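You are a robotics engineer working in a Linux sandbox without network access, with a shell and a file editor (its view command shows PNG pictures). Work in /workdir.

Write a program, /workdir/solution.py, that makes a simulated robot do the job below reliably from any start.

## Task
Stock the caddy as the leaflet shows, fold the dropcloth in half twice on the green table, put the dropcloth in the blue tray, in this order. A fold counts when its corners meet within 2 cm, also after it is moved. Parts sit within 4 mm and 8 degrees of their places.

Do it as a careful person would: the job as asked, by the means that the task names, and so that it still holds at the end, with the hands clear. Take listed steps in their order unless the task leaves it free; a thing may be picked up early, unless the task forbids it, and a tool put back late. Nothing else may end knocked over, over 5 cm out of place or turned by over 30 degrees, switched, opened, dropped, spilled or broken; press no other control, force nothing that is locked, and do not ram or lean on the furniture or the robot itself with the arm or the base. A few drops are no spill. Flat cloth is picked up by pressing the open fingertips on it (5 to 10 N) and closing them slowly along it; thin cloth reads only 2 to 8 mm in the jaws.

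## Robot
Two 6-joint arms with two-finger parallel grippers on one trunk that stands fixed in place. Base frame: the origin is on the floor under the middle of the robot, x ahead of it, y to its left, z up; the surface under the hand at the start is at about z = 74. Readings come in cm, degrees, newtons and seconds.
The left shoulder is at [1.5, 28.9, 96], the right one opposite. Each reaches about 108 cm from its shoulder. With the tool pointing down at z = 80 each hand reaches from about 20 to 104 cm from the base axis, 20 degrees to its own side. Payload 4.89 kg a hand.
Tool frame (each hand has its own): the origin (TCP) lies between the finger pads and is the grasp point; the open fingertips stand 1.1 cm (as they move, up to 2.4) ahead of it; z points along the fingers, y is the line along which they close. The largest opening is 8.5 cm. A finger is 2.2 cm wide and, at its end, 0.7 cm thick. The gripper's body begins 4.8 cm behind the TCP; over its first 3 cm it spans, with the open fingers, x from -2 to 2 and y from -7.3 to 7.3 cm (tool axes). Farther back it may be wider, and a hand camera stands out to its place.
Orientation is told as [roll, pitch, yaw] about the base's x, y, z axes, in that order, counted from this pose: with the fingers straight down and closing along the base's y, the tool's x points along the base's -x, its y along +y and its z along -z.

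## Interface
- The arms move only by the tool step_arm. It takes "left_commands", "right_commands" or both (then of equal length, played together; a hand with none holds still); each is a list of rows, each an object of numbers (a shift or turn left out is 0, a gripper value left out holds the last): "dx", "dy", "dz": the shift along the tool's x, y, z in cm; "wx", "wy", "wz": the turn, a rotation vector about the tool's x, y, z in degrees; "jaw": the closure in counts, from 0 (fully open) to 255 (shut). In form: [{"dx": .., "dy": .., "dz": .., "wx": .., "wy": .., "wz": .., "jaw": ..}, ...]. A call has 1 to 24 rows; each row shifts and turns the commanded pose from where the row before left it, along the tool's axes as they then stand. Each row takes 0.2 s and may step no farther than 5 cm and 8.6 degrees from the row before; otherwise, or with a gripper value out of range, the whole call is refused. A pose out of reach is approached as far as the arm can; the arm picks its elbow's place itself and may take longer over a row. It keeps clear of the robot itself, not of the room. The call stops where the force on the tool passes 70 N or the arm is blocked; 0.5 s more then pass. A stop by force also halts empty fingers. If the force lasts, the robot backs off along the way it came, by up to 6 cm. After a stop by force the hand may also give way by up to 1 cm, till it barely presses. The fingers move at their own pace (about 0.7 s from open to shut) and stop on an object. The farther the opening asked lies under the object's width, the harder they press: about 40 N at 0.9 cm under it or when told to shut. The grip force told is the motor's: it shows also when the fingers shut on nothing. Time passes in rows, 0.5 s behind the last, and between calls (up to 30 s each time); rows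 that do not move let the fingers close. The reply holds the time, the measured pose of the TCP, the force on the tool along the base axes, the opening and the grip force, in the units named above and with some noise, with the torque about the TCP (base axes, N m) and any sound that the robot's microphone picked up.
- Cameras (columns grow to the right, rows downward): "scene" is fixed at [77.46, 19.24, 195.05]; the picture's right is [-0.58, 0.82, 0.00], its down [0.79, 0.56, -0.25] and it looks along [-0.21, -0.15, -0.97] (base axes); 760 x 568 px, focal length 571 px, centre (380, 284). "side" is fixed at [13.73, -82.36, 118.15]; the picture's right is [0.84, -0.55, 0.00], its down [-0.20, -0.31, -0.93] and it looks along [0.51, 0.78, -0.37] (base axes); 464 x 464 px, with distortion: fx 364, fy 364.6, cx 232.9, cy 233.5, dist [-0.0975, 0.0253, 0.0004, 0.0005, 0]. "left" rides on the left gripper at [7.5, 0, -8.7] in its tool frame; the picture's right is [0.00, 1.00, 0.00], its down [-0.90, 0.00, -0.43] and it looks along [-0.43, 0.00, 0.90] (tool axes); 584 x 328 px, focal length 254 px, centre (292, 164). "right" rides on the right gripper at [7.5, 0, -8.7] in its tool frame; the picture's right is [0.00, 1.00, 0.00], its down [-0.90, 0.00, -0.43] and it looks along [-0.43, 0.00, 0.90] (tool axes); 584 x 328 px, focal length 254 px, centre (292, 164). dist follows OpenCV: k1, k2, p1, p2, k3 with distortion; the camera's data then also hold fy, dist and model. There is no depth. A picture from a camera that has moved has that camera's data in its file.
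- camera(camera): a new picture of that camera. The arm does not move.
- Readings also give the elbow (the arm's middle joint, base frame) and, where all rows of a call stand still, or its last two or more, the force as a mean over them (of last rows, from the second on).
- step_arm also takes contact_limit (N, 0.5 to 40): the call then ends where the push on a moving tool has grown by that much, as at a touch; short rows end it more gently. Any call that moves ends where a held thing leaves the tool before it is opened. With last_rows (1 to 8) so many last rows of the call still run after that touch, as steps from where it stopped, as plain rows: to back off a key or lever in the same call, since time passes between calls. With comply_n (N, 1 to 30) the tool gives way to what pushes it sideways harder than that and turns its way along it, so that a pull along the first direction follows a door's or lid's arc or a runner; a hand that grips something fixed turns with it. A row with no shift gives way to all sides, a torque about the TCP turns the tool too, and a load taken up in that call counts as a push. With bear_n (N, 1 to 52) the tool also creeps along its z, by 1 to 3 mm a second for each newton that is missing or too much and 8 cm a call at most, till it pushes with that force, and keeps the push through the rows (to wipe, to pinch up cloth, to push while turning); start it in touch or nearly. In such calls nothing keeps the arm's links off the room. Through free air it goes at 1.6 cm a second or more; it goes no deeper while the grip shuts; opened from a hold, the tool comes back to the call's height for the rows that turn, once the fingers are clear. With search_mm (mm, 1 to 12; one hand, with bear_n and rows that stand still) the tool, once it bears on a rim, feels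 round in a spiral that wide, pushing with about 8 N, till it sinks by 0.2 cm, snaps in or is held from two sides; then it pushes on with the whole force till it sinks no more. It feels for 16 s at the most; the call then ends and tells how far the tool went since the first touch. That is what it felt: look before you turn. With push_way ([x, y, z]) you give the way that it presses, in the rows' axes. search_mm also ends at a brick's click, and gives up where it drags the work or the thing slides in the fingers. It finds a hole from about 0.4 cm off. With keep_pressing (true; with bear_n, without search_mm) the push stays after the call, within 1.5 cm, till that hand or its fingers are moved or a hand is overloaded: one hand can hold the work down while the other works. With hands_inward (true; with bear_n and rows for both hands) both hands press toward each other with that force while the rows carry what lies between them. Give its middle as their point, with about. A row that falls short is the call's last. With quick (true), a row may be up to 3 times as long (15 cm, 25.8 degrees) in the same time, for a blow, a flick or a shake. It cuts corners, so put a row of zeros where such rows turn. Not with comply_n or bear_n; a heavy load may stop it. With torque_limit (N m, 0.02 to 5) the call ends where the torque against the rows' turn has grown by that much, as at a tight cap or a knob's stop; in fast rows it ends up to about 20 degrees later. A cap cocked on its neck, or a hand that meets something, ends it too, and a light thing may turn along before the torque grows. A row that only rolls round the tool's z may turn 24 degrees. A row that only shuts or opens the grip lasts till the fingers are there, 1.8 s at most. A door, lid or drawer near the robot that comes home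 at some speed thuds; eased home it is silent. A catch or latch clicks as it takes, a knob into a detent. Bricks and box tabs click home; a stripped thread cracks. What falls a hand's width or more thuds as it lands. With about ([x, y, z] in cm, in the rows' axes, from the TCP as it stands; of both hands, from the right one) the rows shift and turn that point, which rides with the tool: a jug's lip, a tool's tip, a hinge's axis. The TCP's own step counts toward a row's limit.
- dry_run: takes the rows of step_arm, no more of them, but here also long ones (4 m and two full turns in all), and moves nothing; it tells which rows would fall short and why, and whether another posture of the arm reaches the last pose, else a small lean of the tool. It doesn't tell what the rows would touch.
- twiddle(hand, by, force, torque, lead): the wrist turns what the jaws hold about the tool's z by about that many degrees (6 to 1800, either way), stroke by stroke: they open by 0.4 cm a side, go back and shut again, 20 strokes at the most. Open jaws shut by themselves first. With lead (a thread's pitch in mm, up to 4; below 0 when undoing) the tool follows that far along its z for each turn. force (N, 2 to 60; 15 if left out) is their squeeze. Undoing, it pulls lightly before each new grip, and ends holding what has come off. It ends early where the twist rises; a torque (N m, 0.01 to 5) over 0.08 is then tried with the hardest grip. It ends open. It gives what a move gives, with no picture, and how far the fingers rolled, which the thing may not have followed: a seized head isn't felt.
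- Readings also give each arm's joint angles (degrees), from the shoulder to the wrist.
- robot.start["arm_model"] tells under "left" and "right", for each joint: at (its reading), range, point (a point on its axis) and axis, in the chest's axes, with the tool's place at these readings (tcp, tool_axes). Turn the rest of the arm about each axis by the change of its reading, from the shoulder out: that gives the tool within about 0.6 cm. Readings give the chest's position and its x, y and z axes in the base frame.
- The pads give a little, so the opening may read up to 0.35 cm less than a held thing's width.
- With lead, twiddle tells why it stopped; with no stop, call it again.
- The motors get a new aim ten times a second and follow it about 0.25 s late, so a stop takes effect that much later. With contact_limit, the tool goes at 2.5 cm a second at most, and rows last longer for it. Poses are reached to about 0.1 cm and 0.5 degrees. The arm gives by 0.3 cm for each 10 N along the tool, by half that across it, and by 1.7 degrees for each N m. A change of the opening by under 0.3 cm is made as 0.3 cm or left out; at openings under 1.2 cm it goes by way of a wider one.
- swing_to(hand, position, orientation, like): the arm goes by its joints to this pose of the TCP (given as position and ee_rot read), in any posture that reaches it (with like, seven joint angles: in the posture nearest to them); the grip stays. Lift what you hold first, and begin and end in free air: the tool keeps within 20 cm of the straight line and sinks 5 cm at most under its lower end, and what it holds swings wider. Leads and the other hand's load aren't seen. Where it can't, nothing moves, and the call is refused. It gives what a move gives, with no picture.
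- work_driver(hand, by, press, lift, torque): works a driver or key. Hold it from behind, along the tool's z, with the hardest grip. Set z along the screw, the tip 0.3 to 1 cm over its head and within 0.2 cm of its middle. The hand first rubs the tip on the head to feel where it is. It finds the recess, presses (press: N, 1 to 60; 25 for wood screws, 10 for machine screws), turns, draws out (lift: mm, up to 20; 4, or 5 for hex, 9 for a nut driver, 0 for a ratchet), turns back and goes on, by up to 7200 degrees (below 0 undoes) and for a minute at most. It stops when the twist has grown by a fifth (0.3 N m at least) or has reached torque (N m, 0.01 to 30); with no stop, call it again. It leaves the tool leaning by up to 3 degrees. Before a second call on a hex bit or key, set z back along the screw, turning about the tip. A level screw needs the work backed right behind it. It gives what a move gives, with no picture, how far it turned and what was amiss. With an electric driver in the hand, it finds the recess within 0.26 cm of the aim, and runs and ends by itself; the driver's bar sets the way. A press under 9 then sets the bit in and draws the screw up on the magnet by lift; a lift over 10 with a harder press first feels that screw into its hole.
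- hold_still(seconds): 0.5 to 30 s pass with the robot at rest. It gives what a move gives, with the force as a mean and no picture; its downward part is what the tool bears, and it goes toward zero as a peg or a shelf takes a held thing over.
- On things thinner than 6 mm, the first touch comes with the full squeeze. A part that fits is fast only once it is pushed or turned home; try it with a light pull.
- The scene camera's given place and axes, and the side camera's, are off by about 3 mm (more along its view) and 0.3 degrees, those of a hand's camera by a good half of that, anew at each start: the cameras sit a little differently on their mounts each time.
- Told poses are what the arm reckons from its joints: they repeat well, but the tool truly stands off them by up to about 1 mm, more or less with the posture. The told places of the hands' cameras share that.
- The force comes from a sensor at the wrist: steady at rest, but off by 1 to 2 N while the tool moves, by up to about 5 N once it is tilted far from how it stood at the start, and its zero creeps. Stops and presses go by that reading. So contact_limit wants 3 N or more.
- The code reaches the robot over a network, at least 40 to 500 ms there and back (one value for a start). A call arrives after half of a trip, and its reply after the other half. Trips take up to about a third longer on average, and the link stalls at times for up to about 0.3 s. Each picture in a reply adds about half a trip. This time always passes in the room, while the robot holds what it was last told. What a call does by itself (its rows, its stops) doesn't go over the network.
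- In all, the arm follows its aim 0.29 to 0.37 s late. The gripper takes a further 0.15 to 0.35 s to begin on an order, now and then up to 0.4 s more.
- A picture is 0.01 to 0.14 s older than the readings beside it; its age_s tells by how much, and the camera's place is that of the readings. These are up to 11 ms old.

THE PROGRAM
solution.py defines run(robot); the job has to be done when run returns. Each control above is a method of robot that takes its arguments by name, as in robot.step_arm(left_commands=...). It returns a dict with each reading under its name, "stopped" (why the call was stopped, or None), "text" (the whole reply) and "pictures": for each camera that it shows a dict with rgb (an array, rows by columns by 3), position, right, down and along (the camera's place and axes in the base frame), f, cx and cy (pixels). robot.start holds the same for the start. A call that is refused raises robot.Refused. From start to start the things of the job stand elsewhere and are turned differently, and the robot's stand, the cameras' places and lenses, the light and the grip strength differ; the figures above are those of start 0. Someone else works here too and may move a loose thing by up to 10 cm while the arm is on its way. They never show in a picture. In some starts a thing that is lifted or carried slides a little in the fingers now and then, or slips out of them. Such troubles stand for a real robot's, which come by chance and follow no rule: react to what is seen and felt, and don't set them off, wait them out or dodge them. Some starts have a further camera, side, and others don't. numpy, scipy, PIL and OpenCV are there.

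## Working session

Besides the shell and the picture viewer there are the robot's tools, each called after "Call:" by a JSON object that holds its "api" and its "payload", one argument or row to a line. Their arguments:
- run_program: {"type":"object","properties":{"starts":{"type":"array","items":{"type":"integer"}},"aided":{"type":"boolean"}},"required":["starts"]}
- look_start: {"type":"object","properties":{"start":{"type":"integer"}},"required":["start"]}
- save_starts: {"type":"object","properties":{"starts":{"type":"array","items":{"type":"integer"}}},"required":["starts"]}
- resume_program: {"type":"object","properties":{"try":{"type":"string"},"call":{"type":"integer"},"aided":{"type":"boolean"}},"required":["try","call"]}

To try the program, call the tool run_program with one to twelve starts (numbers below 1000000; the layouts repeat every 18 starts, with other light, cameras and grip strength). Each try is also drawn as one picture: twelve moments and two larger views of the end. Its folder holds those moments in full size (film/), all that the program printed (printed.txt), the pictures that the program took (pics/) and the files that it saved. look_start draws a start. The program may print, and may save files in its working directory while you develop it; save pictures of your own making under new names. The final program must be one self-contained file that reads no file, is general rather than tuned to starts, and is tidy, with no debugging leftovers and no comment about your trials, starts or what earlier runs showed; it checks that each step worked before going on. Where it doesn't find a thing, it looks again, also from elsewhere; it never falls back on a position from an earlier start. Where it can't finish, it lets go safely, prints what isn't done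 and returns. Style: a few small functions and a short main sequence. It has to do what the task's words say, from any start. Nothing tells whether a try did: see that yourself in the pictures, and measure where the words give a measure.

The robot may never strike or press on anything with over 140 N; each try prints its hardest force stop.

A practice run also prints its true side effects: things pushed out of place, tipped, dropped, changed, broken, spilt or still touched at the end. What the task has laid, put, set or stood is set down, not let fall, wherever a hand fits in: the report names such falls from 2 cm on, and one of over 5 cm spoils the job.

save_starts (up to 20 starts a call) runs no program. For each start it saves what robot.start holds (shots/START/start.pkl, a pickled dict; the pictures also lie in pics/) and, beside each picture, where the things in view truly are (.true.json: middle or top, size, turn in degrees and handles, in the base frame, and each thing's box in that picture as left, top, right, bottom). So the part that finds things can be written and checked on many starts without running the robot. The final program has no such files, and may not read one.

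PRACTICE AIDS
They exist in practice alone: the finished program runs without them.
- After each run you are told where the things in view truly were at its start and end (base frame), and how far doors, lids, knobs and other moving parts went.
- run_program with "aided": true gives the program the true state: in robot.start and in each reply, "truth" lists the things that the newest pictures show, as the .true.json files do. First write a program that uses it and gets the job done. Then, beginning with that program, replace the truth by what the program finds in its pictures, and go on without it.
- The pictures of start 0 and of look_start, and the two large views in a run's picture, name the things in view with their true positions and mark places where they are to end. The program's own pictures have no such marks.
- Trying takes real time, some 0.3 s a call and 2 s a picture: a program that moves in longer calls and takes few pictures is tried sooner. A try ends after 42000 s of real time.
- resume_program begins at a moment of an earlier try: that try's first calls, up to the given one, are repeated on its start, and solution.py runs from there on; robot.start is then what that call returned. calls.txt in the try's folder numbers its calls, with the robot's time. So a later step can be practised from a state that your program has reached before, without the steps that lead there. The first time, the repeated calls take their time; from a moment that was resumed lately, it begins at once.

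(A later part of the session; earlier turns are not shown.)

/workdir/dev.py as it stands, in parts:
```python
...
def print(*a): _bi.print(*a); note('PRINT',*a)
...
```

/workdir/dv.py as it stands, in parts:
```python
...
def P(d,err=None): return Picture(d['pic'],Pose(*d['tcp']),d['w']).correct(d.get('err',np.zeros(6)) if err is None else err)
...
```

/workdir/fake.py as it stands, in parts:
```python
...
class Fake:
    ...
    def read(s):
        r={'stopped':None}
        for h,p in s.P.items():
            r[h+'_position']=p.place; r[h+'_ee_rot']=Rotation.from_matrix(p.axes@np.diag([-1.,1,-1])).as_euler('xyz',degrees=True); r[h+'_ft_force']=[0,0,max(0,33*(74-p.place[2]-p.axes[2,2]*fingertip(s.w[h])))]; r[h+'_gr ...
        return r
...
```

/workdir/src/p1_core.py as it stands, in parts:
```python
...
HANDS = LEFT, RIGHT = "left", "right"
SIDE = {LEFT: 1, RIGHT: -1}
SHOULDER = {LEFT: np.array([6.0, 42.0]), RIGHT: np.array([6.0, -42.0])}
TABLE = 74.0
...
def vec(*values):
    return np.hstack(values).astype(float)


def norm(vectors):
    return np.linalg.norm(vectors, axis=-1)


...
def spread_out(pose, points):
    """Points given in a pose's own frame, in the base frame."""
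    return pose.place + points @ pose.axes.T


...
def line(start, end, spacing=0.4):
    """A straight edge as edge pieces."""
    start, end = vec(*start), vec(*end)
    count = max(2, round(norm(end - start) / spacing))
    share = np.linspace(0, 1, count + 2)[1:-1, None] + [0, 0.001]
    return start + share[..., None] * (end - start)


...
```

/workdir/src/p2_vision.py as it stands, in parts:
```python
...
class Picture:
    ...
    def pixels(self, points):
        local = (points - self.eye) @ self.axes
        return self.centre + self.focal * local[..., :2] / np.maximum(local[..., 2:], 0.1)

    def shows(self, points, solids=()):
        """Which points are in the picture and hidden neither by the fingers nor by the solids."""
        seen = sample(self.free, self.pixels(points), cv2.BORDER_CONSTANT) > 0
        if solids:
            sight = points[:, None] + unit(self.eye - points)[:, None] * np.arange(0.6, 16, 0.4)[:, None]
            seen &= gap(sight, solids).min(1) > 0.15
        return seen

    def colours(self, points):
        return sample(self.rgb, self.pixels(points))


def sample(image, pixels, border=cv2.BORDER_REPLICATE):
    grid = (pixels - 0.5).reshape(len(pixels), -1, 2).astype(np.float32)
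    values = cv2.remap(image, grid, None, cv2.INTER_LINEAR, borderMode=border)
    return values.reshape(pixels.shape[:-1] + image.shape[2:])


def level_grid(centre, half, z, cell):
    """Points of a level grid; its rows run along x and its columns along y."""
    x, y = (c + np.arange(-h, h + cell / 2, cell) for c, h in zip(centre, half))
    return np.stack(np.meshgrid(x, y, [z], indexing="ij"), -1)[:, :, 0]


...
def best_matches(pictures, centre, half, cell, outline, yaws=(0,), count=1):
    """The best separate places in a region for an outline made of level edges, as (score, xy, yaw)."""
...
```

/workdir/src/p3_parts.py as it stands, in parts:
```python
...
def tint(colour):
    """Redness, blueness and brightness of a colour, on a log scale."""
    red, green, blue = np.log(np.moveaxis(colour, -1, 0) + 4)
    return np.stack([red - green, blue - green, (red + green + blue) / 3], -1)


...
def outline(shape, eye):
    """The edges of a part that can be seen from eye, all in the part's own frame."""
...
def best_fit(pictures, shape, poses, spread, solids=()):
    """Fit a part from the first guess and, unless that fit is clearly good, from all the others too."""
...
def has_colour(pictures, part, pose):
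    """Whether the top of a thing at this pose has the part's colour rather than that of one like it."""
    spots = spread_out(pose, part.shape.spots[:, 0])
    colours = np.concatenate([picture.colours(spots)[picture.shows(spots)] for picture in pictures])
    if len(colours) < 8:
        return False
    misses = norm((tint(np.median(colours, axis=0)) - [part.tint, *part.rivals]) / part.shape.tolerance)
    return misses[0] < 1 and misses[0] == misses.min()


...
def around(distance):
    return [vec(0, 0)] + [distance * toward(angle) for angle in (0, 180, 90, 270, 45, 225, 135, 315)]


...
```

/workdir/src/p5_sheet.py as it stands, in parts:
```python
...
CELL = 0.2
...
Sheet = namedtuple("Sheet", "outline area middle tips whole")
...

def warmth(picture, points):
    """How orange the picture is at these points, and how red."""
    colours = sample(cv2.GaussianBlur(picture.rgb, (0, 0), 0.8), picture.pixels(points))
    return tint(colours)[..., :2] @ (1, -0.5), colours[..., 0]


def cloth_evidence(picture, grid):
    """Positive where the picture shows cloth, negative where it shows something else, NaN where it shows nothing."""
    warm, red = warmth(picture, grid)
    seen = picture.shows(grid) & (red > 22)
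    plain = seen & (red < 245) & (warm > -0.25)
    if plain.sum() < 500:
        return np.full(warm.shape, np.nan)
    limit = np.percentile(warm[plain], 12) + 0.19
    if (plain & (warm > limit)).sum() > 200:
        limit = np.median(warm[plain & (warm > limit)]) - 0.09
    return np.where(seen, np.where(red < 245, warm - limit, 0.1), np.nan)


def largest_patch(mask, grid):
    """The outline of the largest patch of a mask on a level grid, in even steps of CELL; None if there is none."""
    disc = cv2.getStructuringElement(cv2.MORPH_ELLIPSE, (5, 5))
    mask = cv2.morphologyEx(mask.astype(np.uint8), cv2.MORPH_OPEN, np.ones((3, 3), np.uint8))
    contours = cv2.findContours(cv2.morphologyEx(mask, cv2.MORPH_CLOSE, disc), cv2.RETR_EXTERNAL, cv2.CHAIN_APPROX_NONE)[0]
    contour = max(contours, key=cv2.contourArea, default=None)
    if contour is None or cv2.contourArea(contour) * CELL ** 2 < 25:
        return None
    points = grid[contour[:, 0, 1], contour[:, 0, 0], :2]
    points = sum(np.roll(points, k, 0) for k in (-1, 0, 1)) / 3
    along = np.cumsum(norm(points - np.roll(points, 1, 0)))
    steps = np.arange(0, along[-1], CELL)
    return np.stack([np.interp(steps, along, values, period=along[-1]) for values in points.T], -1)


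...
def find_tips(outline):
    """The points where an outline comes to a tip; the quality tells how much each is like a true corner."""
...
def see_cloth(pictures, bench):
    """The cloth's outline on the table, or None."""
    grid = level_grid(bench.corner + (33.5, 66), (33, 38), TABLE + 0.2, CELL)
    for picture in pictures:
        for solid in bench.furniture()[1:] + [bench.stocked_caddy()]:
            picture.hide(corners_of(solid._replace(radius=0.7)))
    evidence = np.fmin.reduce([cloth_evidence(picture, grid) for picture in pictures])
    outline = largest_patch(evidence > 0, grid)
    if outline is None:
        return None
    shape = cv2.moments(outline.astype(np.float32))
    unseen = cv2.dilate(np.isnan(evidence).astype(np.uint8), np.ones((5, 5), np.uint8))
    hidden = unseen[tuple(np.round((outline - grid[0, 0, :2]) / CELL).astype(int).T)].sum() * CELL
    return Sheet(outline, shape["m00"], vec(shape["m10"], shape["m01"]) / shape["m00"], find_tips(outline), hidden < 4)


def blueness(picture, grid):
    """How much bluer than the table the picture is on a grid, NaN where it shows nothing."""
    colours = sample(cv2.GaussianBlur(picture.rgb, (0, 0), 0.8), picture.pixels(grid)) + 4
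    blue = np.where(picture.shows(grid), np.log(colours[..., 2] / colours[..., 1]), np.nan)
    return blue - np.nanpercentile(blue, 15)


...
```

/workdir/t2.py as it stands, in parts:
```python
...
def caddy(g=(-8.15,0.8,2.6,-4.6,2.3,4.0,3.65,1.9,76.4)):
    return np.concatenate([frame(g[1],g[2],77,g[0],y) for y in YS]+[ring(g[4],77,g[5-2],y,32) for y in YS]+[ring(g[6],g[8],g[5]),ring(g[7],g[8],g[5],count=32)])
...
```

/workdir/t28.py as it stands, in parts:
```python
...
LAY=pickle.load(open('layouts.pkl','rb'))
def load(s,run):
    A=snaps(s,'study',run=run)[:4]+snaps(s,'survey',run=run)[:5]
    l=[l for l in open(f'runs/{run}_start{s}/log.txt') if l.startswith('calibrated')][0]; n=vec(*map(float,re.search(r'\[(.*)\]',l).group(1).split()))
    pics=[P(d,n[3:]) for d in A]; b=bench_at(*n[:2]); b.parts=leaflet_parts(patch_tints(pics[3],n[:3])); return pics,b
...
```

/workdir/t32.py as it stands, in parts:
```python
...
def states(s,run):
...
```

View /workdir/v/a.png

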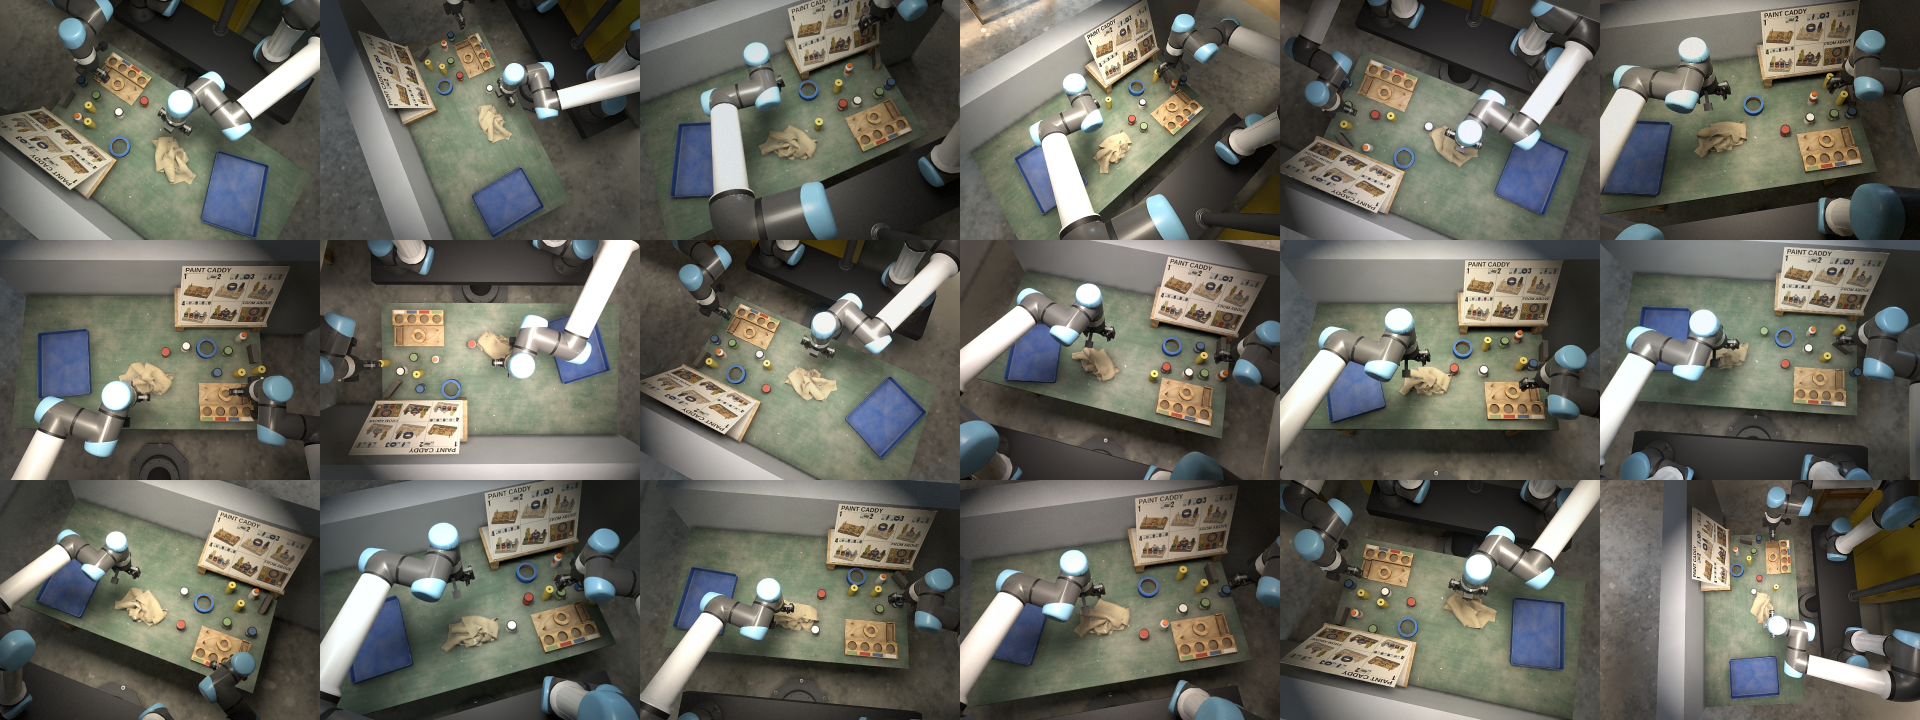

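```bash
cd /workdir; cat > t35.py <<'E'
exec(open('t32.py').read().split("if __name__")[0])
rows=[]
for s,i in ((67,3),(67,1),(68,1),(66,4),(76,5),(70,2),(72,2),(73,0)):
    b,St=states(s,'016'); d=St[i][0][0]; p=P(d); grid=level_grid(b.corner+(30,62),(30,32),TABLE+0.2,0.25)
    col=sample(cv2.GaussianBlur(p.rgb,(0,0),0.8),p.pixels(grid)); t=tint(col); seen=p.shows(grid)
    warm=t[...,:2]@(1,-0.5); base=np.percentile(warm[seen&(warm>-0.25)],12)
    ims=[col[:,:,::-1].astype(np.uint8)]
    for v in (warm-base,t[...,0]-np.percentile(t[...,0][seen&(warm>-0.25)],12)):
        ims.append(cv2.applyColorMap(np.clip(v/0.4*255,0,255).astype(np.uint8),cv2.COLORMAP_JET))
    rows.append(np.vstack([im*seen[...,None] for im in ims]))
    print(s,base,col[seen].max(0))
cv2.imwrite('v/a.png',np.hstack(rows))
E
python3 t35.py
```

```text
67 0.01776573181152344 [255.   254.99 235.79]
67 0.027352952957153318 [239.95 239.74 238.71]
68 0.036317634582519534 [245.77 231.71 195.35]
66 0.022614908218383786 [211.31 185.36 158.82]
76 0.034575271606445315 [187.27 150.17 127.44]
70 -0.025797300338745117 [244.02 238.79 220.85]
72 0.01868547439575195 [252.24 234.86 212.73]
73 0.015892353057861328 [227.89 204.57 168.3 ]
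```

View /workdir/v/a.png

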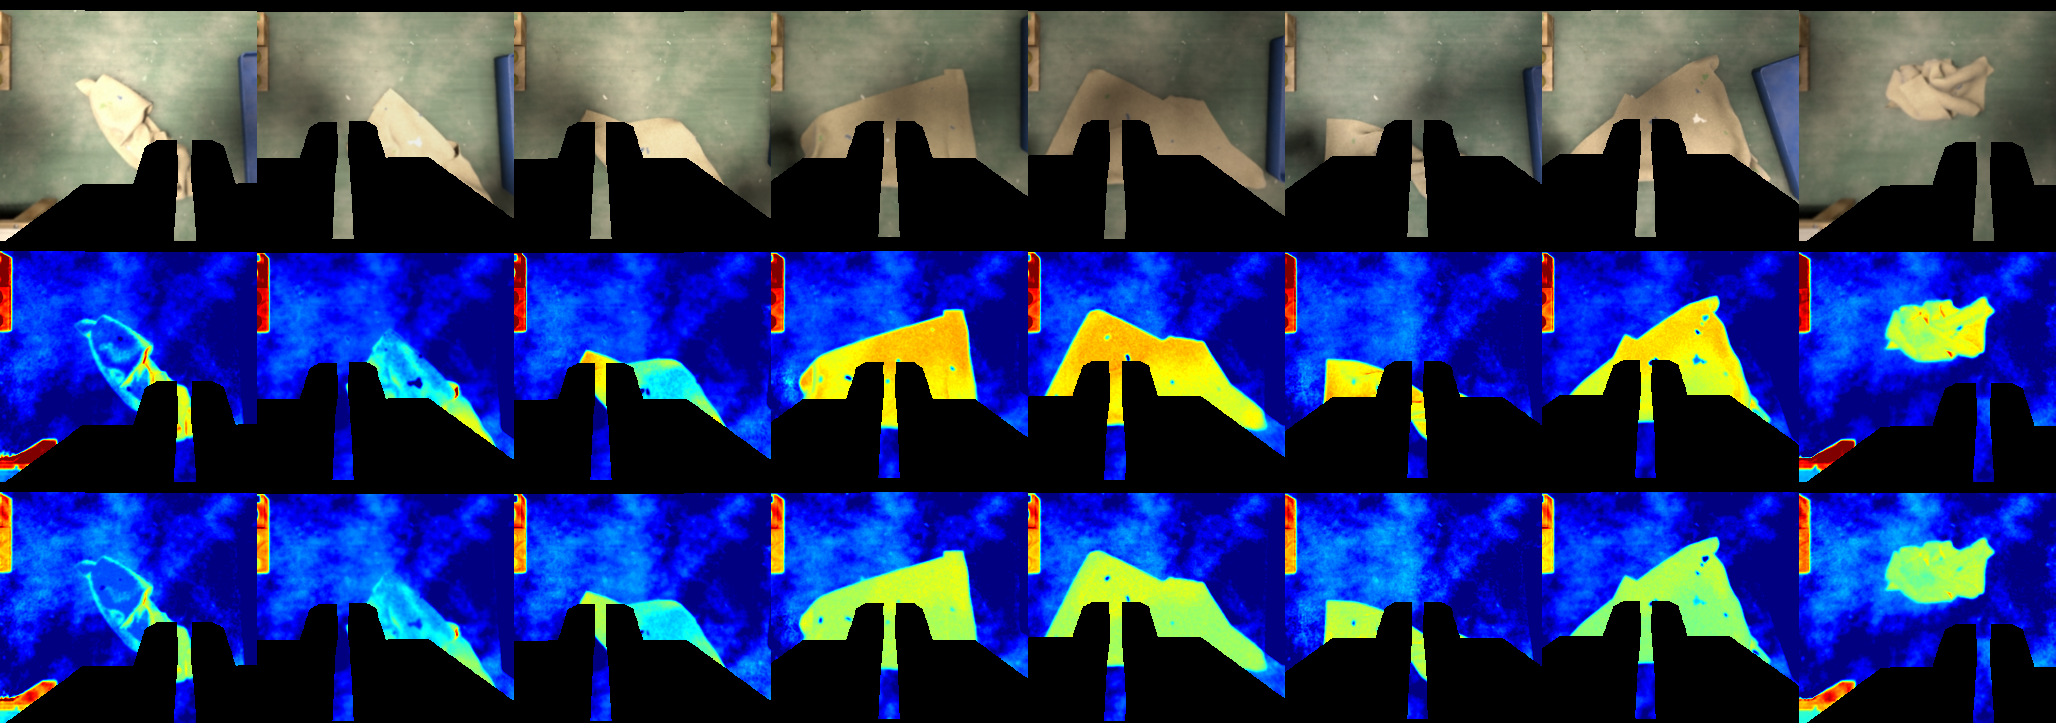

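```bash
cd /workdir; cat > t36.py <<'E'
exec(open('t32.py').read().split("if __name__")[0])
rows=[]
for s in (66,67,68,69,70,72,73,74,76,78,81,82):
  b,St=states(s,'016')
  for hand in HANDS:
    H=np.zeros((200,256))
    for ds,_,_ in St:
      for d in ds:
        if d['hand']!=hand: continue
        p=P(d); grid=level_grid(b.corner+(30,60),(28,22),TABLE+0.2,0.3)
        col=sample(cv2.GaussianBlur(p.rgb,(0,0),0.8),p.pixels(grid)); t=tint(col); seen=p.shows(grid)
        warm=t[...,:2]@(1,-0.5); ok=seen&(warm>-0.25)&(col[...,0]>22)
        if ok.sum()<500: continue
        base=np.percentile(warm[ok],12)
        H+=np.histogram2d(0.45-(warm-base)[seen],col[...,0][seen],(200,256),((0,0.6),(0,256)))[0]
    im=cv2.applyColorMap((np.log1p(H)/np.log1p(H.max()+1)*255).astype(np.uint8),cv2.COLORMAP_JET); cv2.putText(im,f'{s}{hand[0]}',(3,14),0,0.5,(255,255,255))
    for v in (0.19,0.1): cv2.line(im,(0,int((0.45-v)/0.003)),(256,int((0.45-v)/0.003)),(255,255,255))
    cv2.line(im,(200,0),(200,200),(255,255,255)); rows.append(im)
cv2.imwrite('v/a.png',np.vstack([np.hstack(rows[i:i+6]) for i in range(0,24,6)]))
E
python3 t36.py
```

```text
(no output)
```

View /workdir/v/a.png

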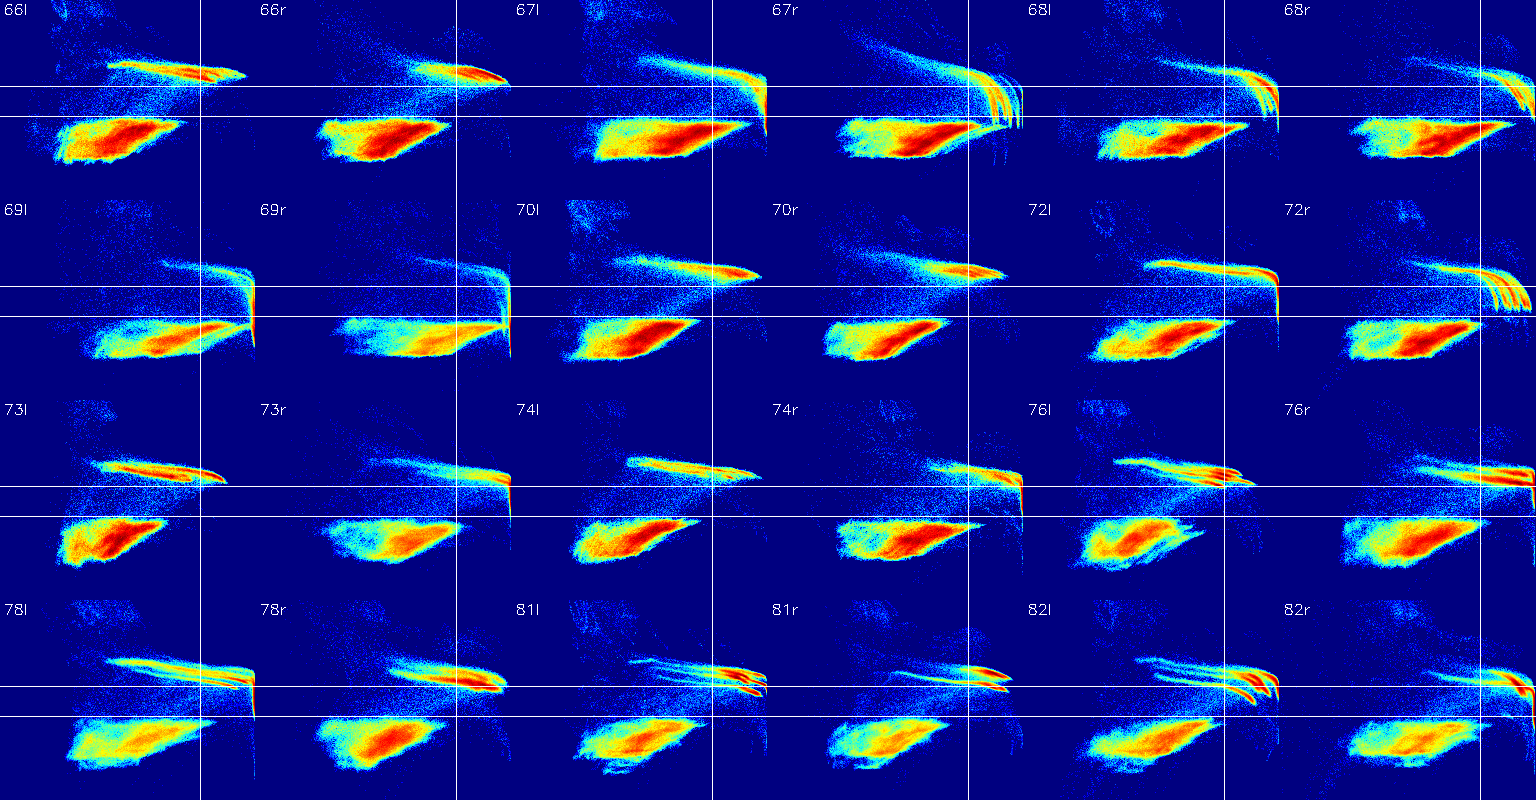

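```bash
cd /workdir; grep -n -E "found|PRINT|bench" runs/016_start69/log.txt | cut -c1-200 | head -40; cat t29b.py; cat t28.py | head -30
```

```text
3:  > study_bench r 4 [46.95, -34.97, 111.55] [-0.2, 14.8, -0.1] F [0.2, 0.6, 0.1] w 1.51 0.1 t 5.1 15 
4:  snap 1 study_bench r
5:caddy found 0.86 [ 38.61 -47.92  -0.13] 0.97
6:  > study_bench r 9 [37.29, -47.26, 93.52] [0.0, 14.8, 69.7] F [0.8, 0.8, 0.5] w 1.51 0.0 t 9.0 27 
7:  snap 2 study_bench r
8:  > study_bench r 18 [37.27, -48.53, 93.53] [0.0, 15.1, -70.1] F [0.0, -0.1, 0.4] w 1.51 0.0 t 13.6 40 
9:  snap 3 study_bench r
10:  > study_bench r 9 [37.71, -47.86, 97.13] [0.1, 19.9, 0.1] F [-0.6, 1.4, -0.6] w 1.51 0.1 t 16.4 48 
11:  snap 4 study_bench r
23:bench [ 38.93 -47.94   0.02] [-13.4 -19.9] [35.92  3.  ]
24:found sanding block ((1.39 [ 68.32 -59.44]) (0.91 [ 71.46 -59.31]) (1.21 [ 68.28 -59.44]))
25:found tape roll ((1.82 [ 66.4  -28.01]))
26:found filler bottle ()
27:found roller sleeve ((1.86 [ 69.56 -44.36]) (1.74 [ 61.63 -52.25]))
28:found roller sleeve ((1.86 [ 69.56 -44.36]) (1.74 [ 61.63 -52.25]))
29:found sample pot ((1.72 [ 53.43 -51.99]))
30:found sample pot ((1.69 [ 43.67 -21.21]))
31:found sample pot ((1.72 [ 58.12 -63.51]))
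32:found sample pot ((1.71 [ 52.39 -41.13]) (0.76 [ 46.57 -30.5 ]) (0.62 [ 63.74 -29.04]))
35:found sanding block ((1.57 [ 68.24 -59.38]) (1.05 [ 68.89 -59.35]) (0.64 [ 68.35 -60.69]))
56:found tape roll ((1.78 [ 66.34 -28.12]))
76:PRINT filler bottle: it was not found
88:found filler bottle ()
89:found roller sleeve ((1.85 [ 69.55 -44.4 ]) (1.78 [ 61.62 -52.3 ]) (0.89 [ 35.59 -49.62]))
90:found roller sleeve ((1.85 [ 69.55 -44.4 ]) (1.78 [ 61.62 -52.3 ]) (0.89 [ 35.59 -49.62]))
91:found sample pot ((1.78 [ 53.42 -52.04]) (0.64 [ 39.46 -52.37]))
92:found sample pot ((1.67 [ 43.64 -21.24]))
93:found sample pot ((1.69 [ 58.11 -63.56]))
94:found sample pot ((1.75 [ 52.38 -41.18]) (0.67 [ 43.24 -25.17]) (0.59 [ 39.55 -56.38]))
95:PRINT filler bottle: it was not found
107:found filler bottle ()
108:found roller sleeve ((1.85 [ 69.54 -44.4 ]) (1.77 [ 61.62 -52.28]) (0.92 [ 35.67 -39.42]))
109:found roller sleeve ((1.85 [ 69.54 -44.4 ]) (1.77 [ 61.62 -52.28]) (0.92 [ 35.67 -39.42]))
110:found sample pot ((1.78 [ 53.41 -52.03]))
111:found sample pot ((1.68 [ 43.63 -21.26]))
112:found sample pot ((1.73 [ 58.11 -63.53]))
113:found sample pot ((1.78 [ 52.37 -41.17]) (0.66 [ 43.25 -25.27]))
114:PRINT filler bottle: it was not found
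126:found filler bottle ()
127:found roller sleeve ((1.84 [ 69.54 -44.39]) (1.80 [ 61.6  -52.28]) (0.94 [ 35.54 -44.57]))
exec(open('t28.py').read().split("if __name__")[0])
b=bench_at(39,-28); print('forearm',forearm_room(RIGHT,Pose(vec(51.34,-9.73,81.05),tool_axes(-1.1,-60.6,-6.1)),b.solids()),forearm_room(RIGHT,Pose(vec(70.15,-40.64,79.3),tool_axes(63.9,-60.3,-7)),b.solids()),forearm_room(RIGHT,Pose(vec(51.16,-9.66,79.6),tool_axes(0,-45,-7)),b.solids()))
KEY={'sanding':'sand','tape':'pain','filler':'wall','roller':'mini','sample':'sample'}
for run,ss in (('014',range(42,54)),('015',range(54,66))):
  for s in ss:
    pics,b=load(s,run); o=[]; t0=time.time()
    low, high = b.corner + (2.6,-1), vec(b.shelf[0] + 2, b.caddy[1] + 45)
    for part in b.parts[:1]:
        T=[t['centre'][:2] for t in LAY[s%18][1] if KEY[part.name.split()[0]] in t['name']]
        got=[]
        def note(*a): got.append(a)
        F=find_standing(pics[4:],part,(low+high)/2,(high-low)/2,0.2)
        o.append(''.join('T' if norm(p.place[:2]-T).min()<0.5 else 'f' for p in F) or '-')
    print(s,*o,round(time.time()-t0))
exec(open('dv.py').read())
import re,collections
LAY=pickle.load(open('layouts.pkl','rb'))
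def load(s,run):
    A=snaps(s,'study',run=run)[:4]+snaps(s,'survey',run=run)[:5]
    l=[l for l in open(f'runs/{run}_start{s}/log.txt') if l.startswith('calibrated')][0]; n=vec(*map(float,re.search(r'\[(.*)\]',l).group(1).split()))
    pics=[P(d,n[3:]) for d in A]; b=bench_at(*n[:2]); b.parts=leaflet_parts(patch_tints(pics[3],n[:3])); return pics,b
if __name__=='__main__':
 for run,ss in (('014',range(42,54)),('015',range(54,66))):
  for s in ss:
    pics,b=load(s,run); t=[t for t in LAY[s%18][1] if t['name'].startswith('sand')][0]
    low, high = b.corner - 1, vec(b.shelf[0] + 2, b.caddy[1] + 45); o=[]
    for ps in (pics,pics[4:]):
        M=best_matches(ps,(low+high)/2,(high-low)/2,0.2,BLOCK.top+(0,0,TABLE),range(-90,90,4),40)
        o+=[[(i,round(float(m[0]),2)) for i,m in enumerate(M) if norm(m[1]-t['centre'][:2])<1],round(M[0][0],2),round(M[13][0],2)]
    print(s,*o)
```

```bash
cd /workdir; cat > t37.py <<'E'
exec(open('t28.py').read().split("if __name__")[0])
import sys
for run,ss in (('016',(69,66,67,68,70,72,73,74,76,78,81,82)),('015',range(54,66)),('014',(51,52,53))):
  for s in ss:
    pics,b=load(s,run); t=[t for t in LAY[s%18][1] if t['name'].startswith('wall')][0]; part=b.parts[2]
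    pose,q=best_fit(pics,BOTTLE,[Pose(vec(vec(*t['centre'][:2])+d,TABLE),np.eye(3)) for d in around(0.3)],STANDING)
    spots=spread_out(pose,BOTTLE.spots[:,0]); col=np.concatenate([p.colours(spots)[p.shows(spots)] for p in pics])
    low, high = b.corner + (2.6,-1), vec(b.shelf[0] + 2, b.caddy[1] + 45)
    M=best_matches(pics,(low+high)/2,(high-low)/2,0.2,BOTTLE.top+(0,0,TABLE),(0,),200)
    print(s,round(q,2),np.median(col,0),(tint(np.median(col,0))-part.tint)/BOTTLE.tolerance,[(i,round(float(m[0]),2)) for i,m in enumerate(M) if norm(m[1]-pose.place[:2])<0.8],round(M[0][0],2),round(M[69][0],2))
    if s==69:
        ims=[]
        for p in pics:
            u,v=p.pixels(vec(pose.place[:2],82)[None])[0]
            if 0<u<584 and 0<v<328: ims.append(cv2.resize(cv2.getRectSubPix(p.rgb[:,:,::-1].astype(np.uint8),(70,90),(float(u),float(v))),None,fx=3,fy=3,interpolation=cv2.INTER_CUBIC))
        cv2.imwrite('v/a.png',np.hstack(ims))
E
python3 t37.py
```

```text
69 0.88 [254.81 226.88 172.38] [-1.48  0.89  0.1 ] [(0, 0.53)] 0.53 0.14
66 0.84 [140.48  60.44  14.84] [ 0.26 -0.32 -0.02] [(0, 0.77)] 0.77 0.15
67 0.69 [181.56  77.35  12.32] [ 0.29 -0.8  -0.02] [(0, 0.72)] 0.72 0.14
68 0.82 [159.82  67.42  13.62] [ 0.32 -0.53 -0.05] [(0, 0.79)] 0.79 0.16
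70 0.79 [150.69  67.26  15.12] [ 0.25 -0.48 -0.03] [(0, 0.76)] 0.76 0.15
72 0.72 [146.22  64.48  19.1 ] [ 0.29 -0.21 -0.05] [(0, 0.76)] 0.76 0.15
73 0.78 [184.48  82.7   25.02] [ 0.21 -0.16 -0.02] [(0, 0.69)] 0.69 0.16
74 0.86 [183.11  81.44  24.4 ] [ 0.13 -0.11 -0.01] [(0, 0.77)] 0.77 0.16
76 0.87 [225.64 102.5   33.37] [ 0.15 -0.09  0.02] [(0, 0.73)] 0.73 0.14
78 0.86 [165.73  72.07  13.99] [ 0.32 -0.57 -0.03] [(0, 0.68)] 0.68 0.15
81 0.78 [132.98  57.58  13.17] [ 0.34 -0.42 -0.05] [(0, 0.76)] 0.76 0.15
82 0.77 [156.06  63.64  14.96] [ 0.32 -0.38 -0.04] [(0, 0.73)] 0.73 0.15
54 0.69 [131.37  55.53  12.23] [ 0.35 -0.46 -0.04] [(0, 0.75)] 0.75 0.15
55 0.82 [238.79 114.38  37.15] [ 0.11 -0.09 -0.01] [(0, 0.71)] 0.71 0.15
56 0.86 [168.06  79.19  29.92] [ 0.14  0.03 -0.01] [(0, 0.74)] 0.74 0.15
57 0.81 [151.74  68.85  15.94] [ 0.26 -0.46 -0.03] [(0, 0.63)] 0.63 0.15
58 0.89 [216.04 104.44  36.77] [ 0.1  -0.08  0.01] [(0, 0.75)] 0.75 0.15
59 0.86 [245.02 124.02  43.2 ] [-0.03 -0.07  0.03] [(0, 0.7)] 0.7 0.14
60 0.82 [139.38  59.09   8.  ] [ 0.32 -0.91 -0.05] [(0, 0.64)] 0.64 0.14
61 0.82 [218.49 115.93  54.84] [-0.1   0.26  0.06] [(0, 0.64)] 0.64 0.15
62 0.88 [170.29  78.39  18.81] [ 0.21 -0.4  -0.01] [(0, 0.68)] 0.68 0.15
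63 0.76 [112.76  49.97  13.5 ] [ 0.26 -0.27 -0.06] [(0, 0.75)] 0.75 0.15
64 0.8 [121.42  47.44   6.77] [ 0.35 -0.69 -0.05] [(0, 0.74)] 0.74 0.15
65 0.88 [254.15 140.    69.74] [-0.21  0.34  0.06] [(0, 0.69)] 0.69 0.15
51 0.84 [245.83 158.25 103.7 ] [-0.71  0.73  0.09] [(0, 0.59)] 0.59 0.14
52 0.77 [142.14  60.09   9.18] [ 0.34 -0.76 -0.04] [(0, 0.77)] 0.77 0.16
53 0.83 [170.7   74.19  17.88] [ 0.3  -0.43 -0.04] [(0, 0.67)] 0.67 0.14
```

View /workdir/v/a.png

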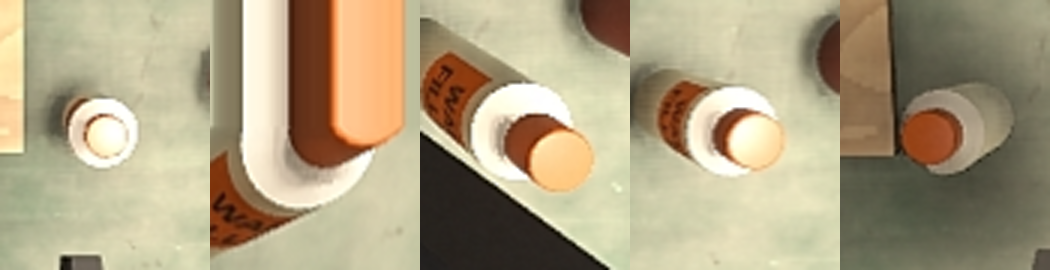

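```bash
cd /workdir; cp src/p6_cloth.py old_p6_v5.py; python3 - <<'E'
import re
def sub(f,a,b):
    s=open(f).read(); assert s.count(a)==1,(f,a,s.count(a)); open(f,'w').write(s.replace(a,b))
sub('src/p3_parts.py','''    misses = norm((tint(np.median(colours, axis=0)) - [part.tint, *part.rivals]) / part.shape.tolerance)
    return misses[0] < 1 and misses[0] == misses.min()''','''    colour = np.median(colours, axis=0)
    misses = norm((tint(colour) - [part.tint, *part.rivals]) / part.shape.tolerance)
    glare = colour.max() > 235
    return misses[0] < (2.6 if glare else 1.15) and misses[0] == misses.min()''')
s=open('src/p5_sheet.py').read()
a=s.index('def warmth'); b=s.index('def largest_patch')
s=s[:a]+'''def cloth_evidence(picture, grid):
    """Positive where the picture shows cloth, negative where it shows something else, NaN where it shows nothing.

    The cloth is more orange than the table, except where it is overexposed.
    """
    image = cv2.GaussianBlur(picture.rgb, (0, 0), 0.8)
    colours = sample(image, picture.pixels(grid))
    warmth, exposure = tint(colours)[..., :2] @ (1, -0.5), colours[..., 0] / max(np.percentile(image[..., 0], 99.5), 222)
    seen = picture.shows(grid) & (colours[..., 0] > 22)
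    plain = seen & (exposure < 0.95) & (warmth > -0.25)
    if plain.sum() < 500:
        return np.full(warmth.shape, np.nan)
    limit = np.percentile(warmth[plain], 10) + np.interp(exposure, (0.8, 0.93, 0.97), (0.155, 0.115, 0))
    return np.where(seen, warmth - limit, np.nan)


'''+s[b:]
a=s.index('    unseen = cv2.dilate'); b=s.index('def blueness')
s=s[:a]+'''    unseen = cv2.dilate(np.isnan(evidence).astype(np.uint8), np.ones((5, 5), np.uint8))
    hidden = outline[unseen[tuple(np.round((outline - grid[0, 0, :2]) / CELL).astype(int).T)] > 0]
    tips = [tip for tip in find_tips(outline) if not (norm(hidden - tip.xy) < 1.5).any()]
    return Sheet(outline, shape["m00"], vec(shape["m10"], shape["m01"]) / shape["m00"], tips, len(hidden) * CELL < 4)


'''+s[b:]
open('src/p5_sheet.py','w').write(s)
sub('src/p1_core.py','SIDE = {LEFT: 1, RIGHT: -1}\n','SIDE, OTHER = {LEFT: 1, RIGHT: -1}, {LEFT: RIGHT, RIGHT: LEFT}\n')
E
python3 t32.py 016 0-7 0.24 67 68 69 78 81
```

```text
(no output)
```

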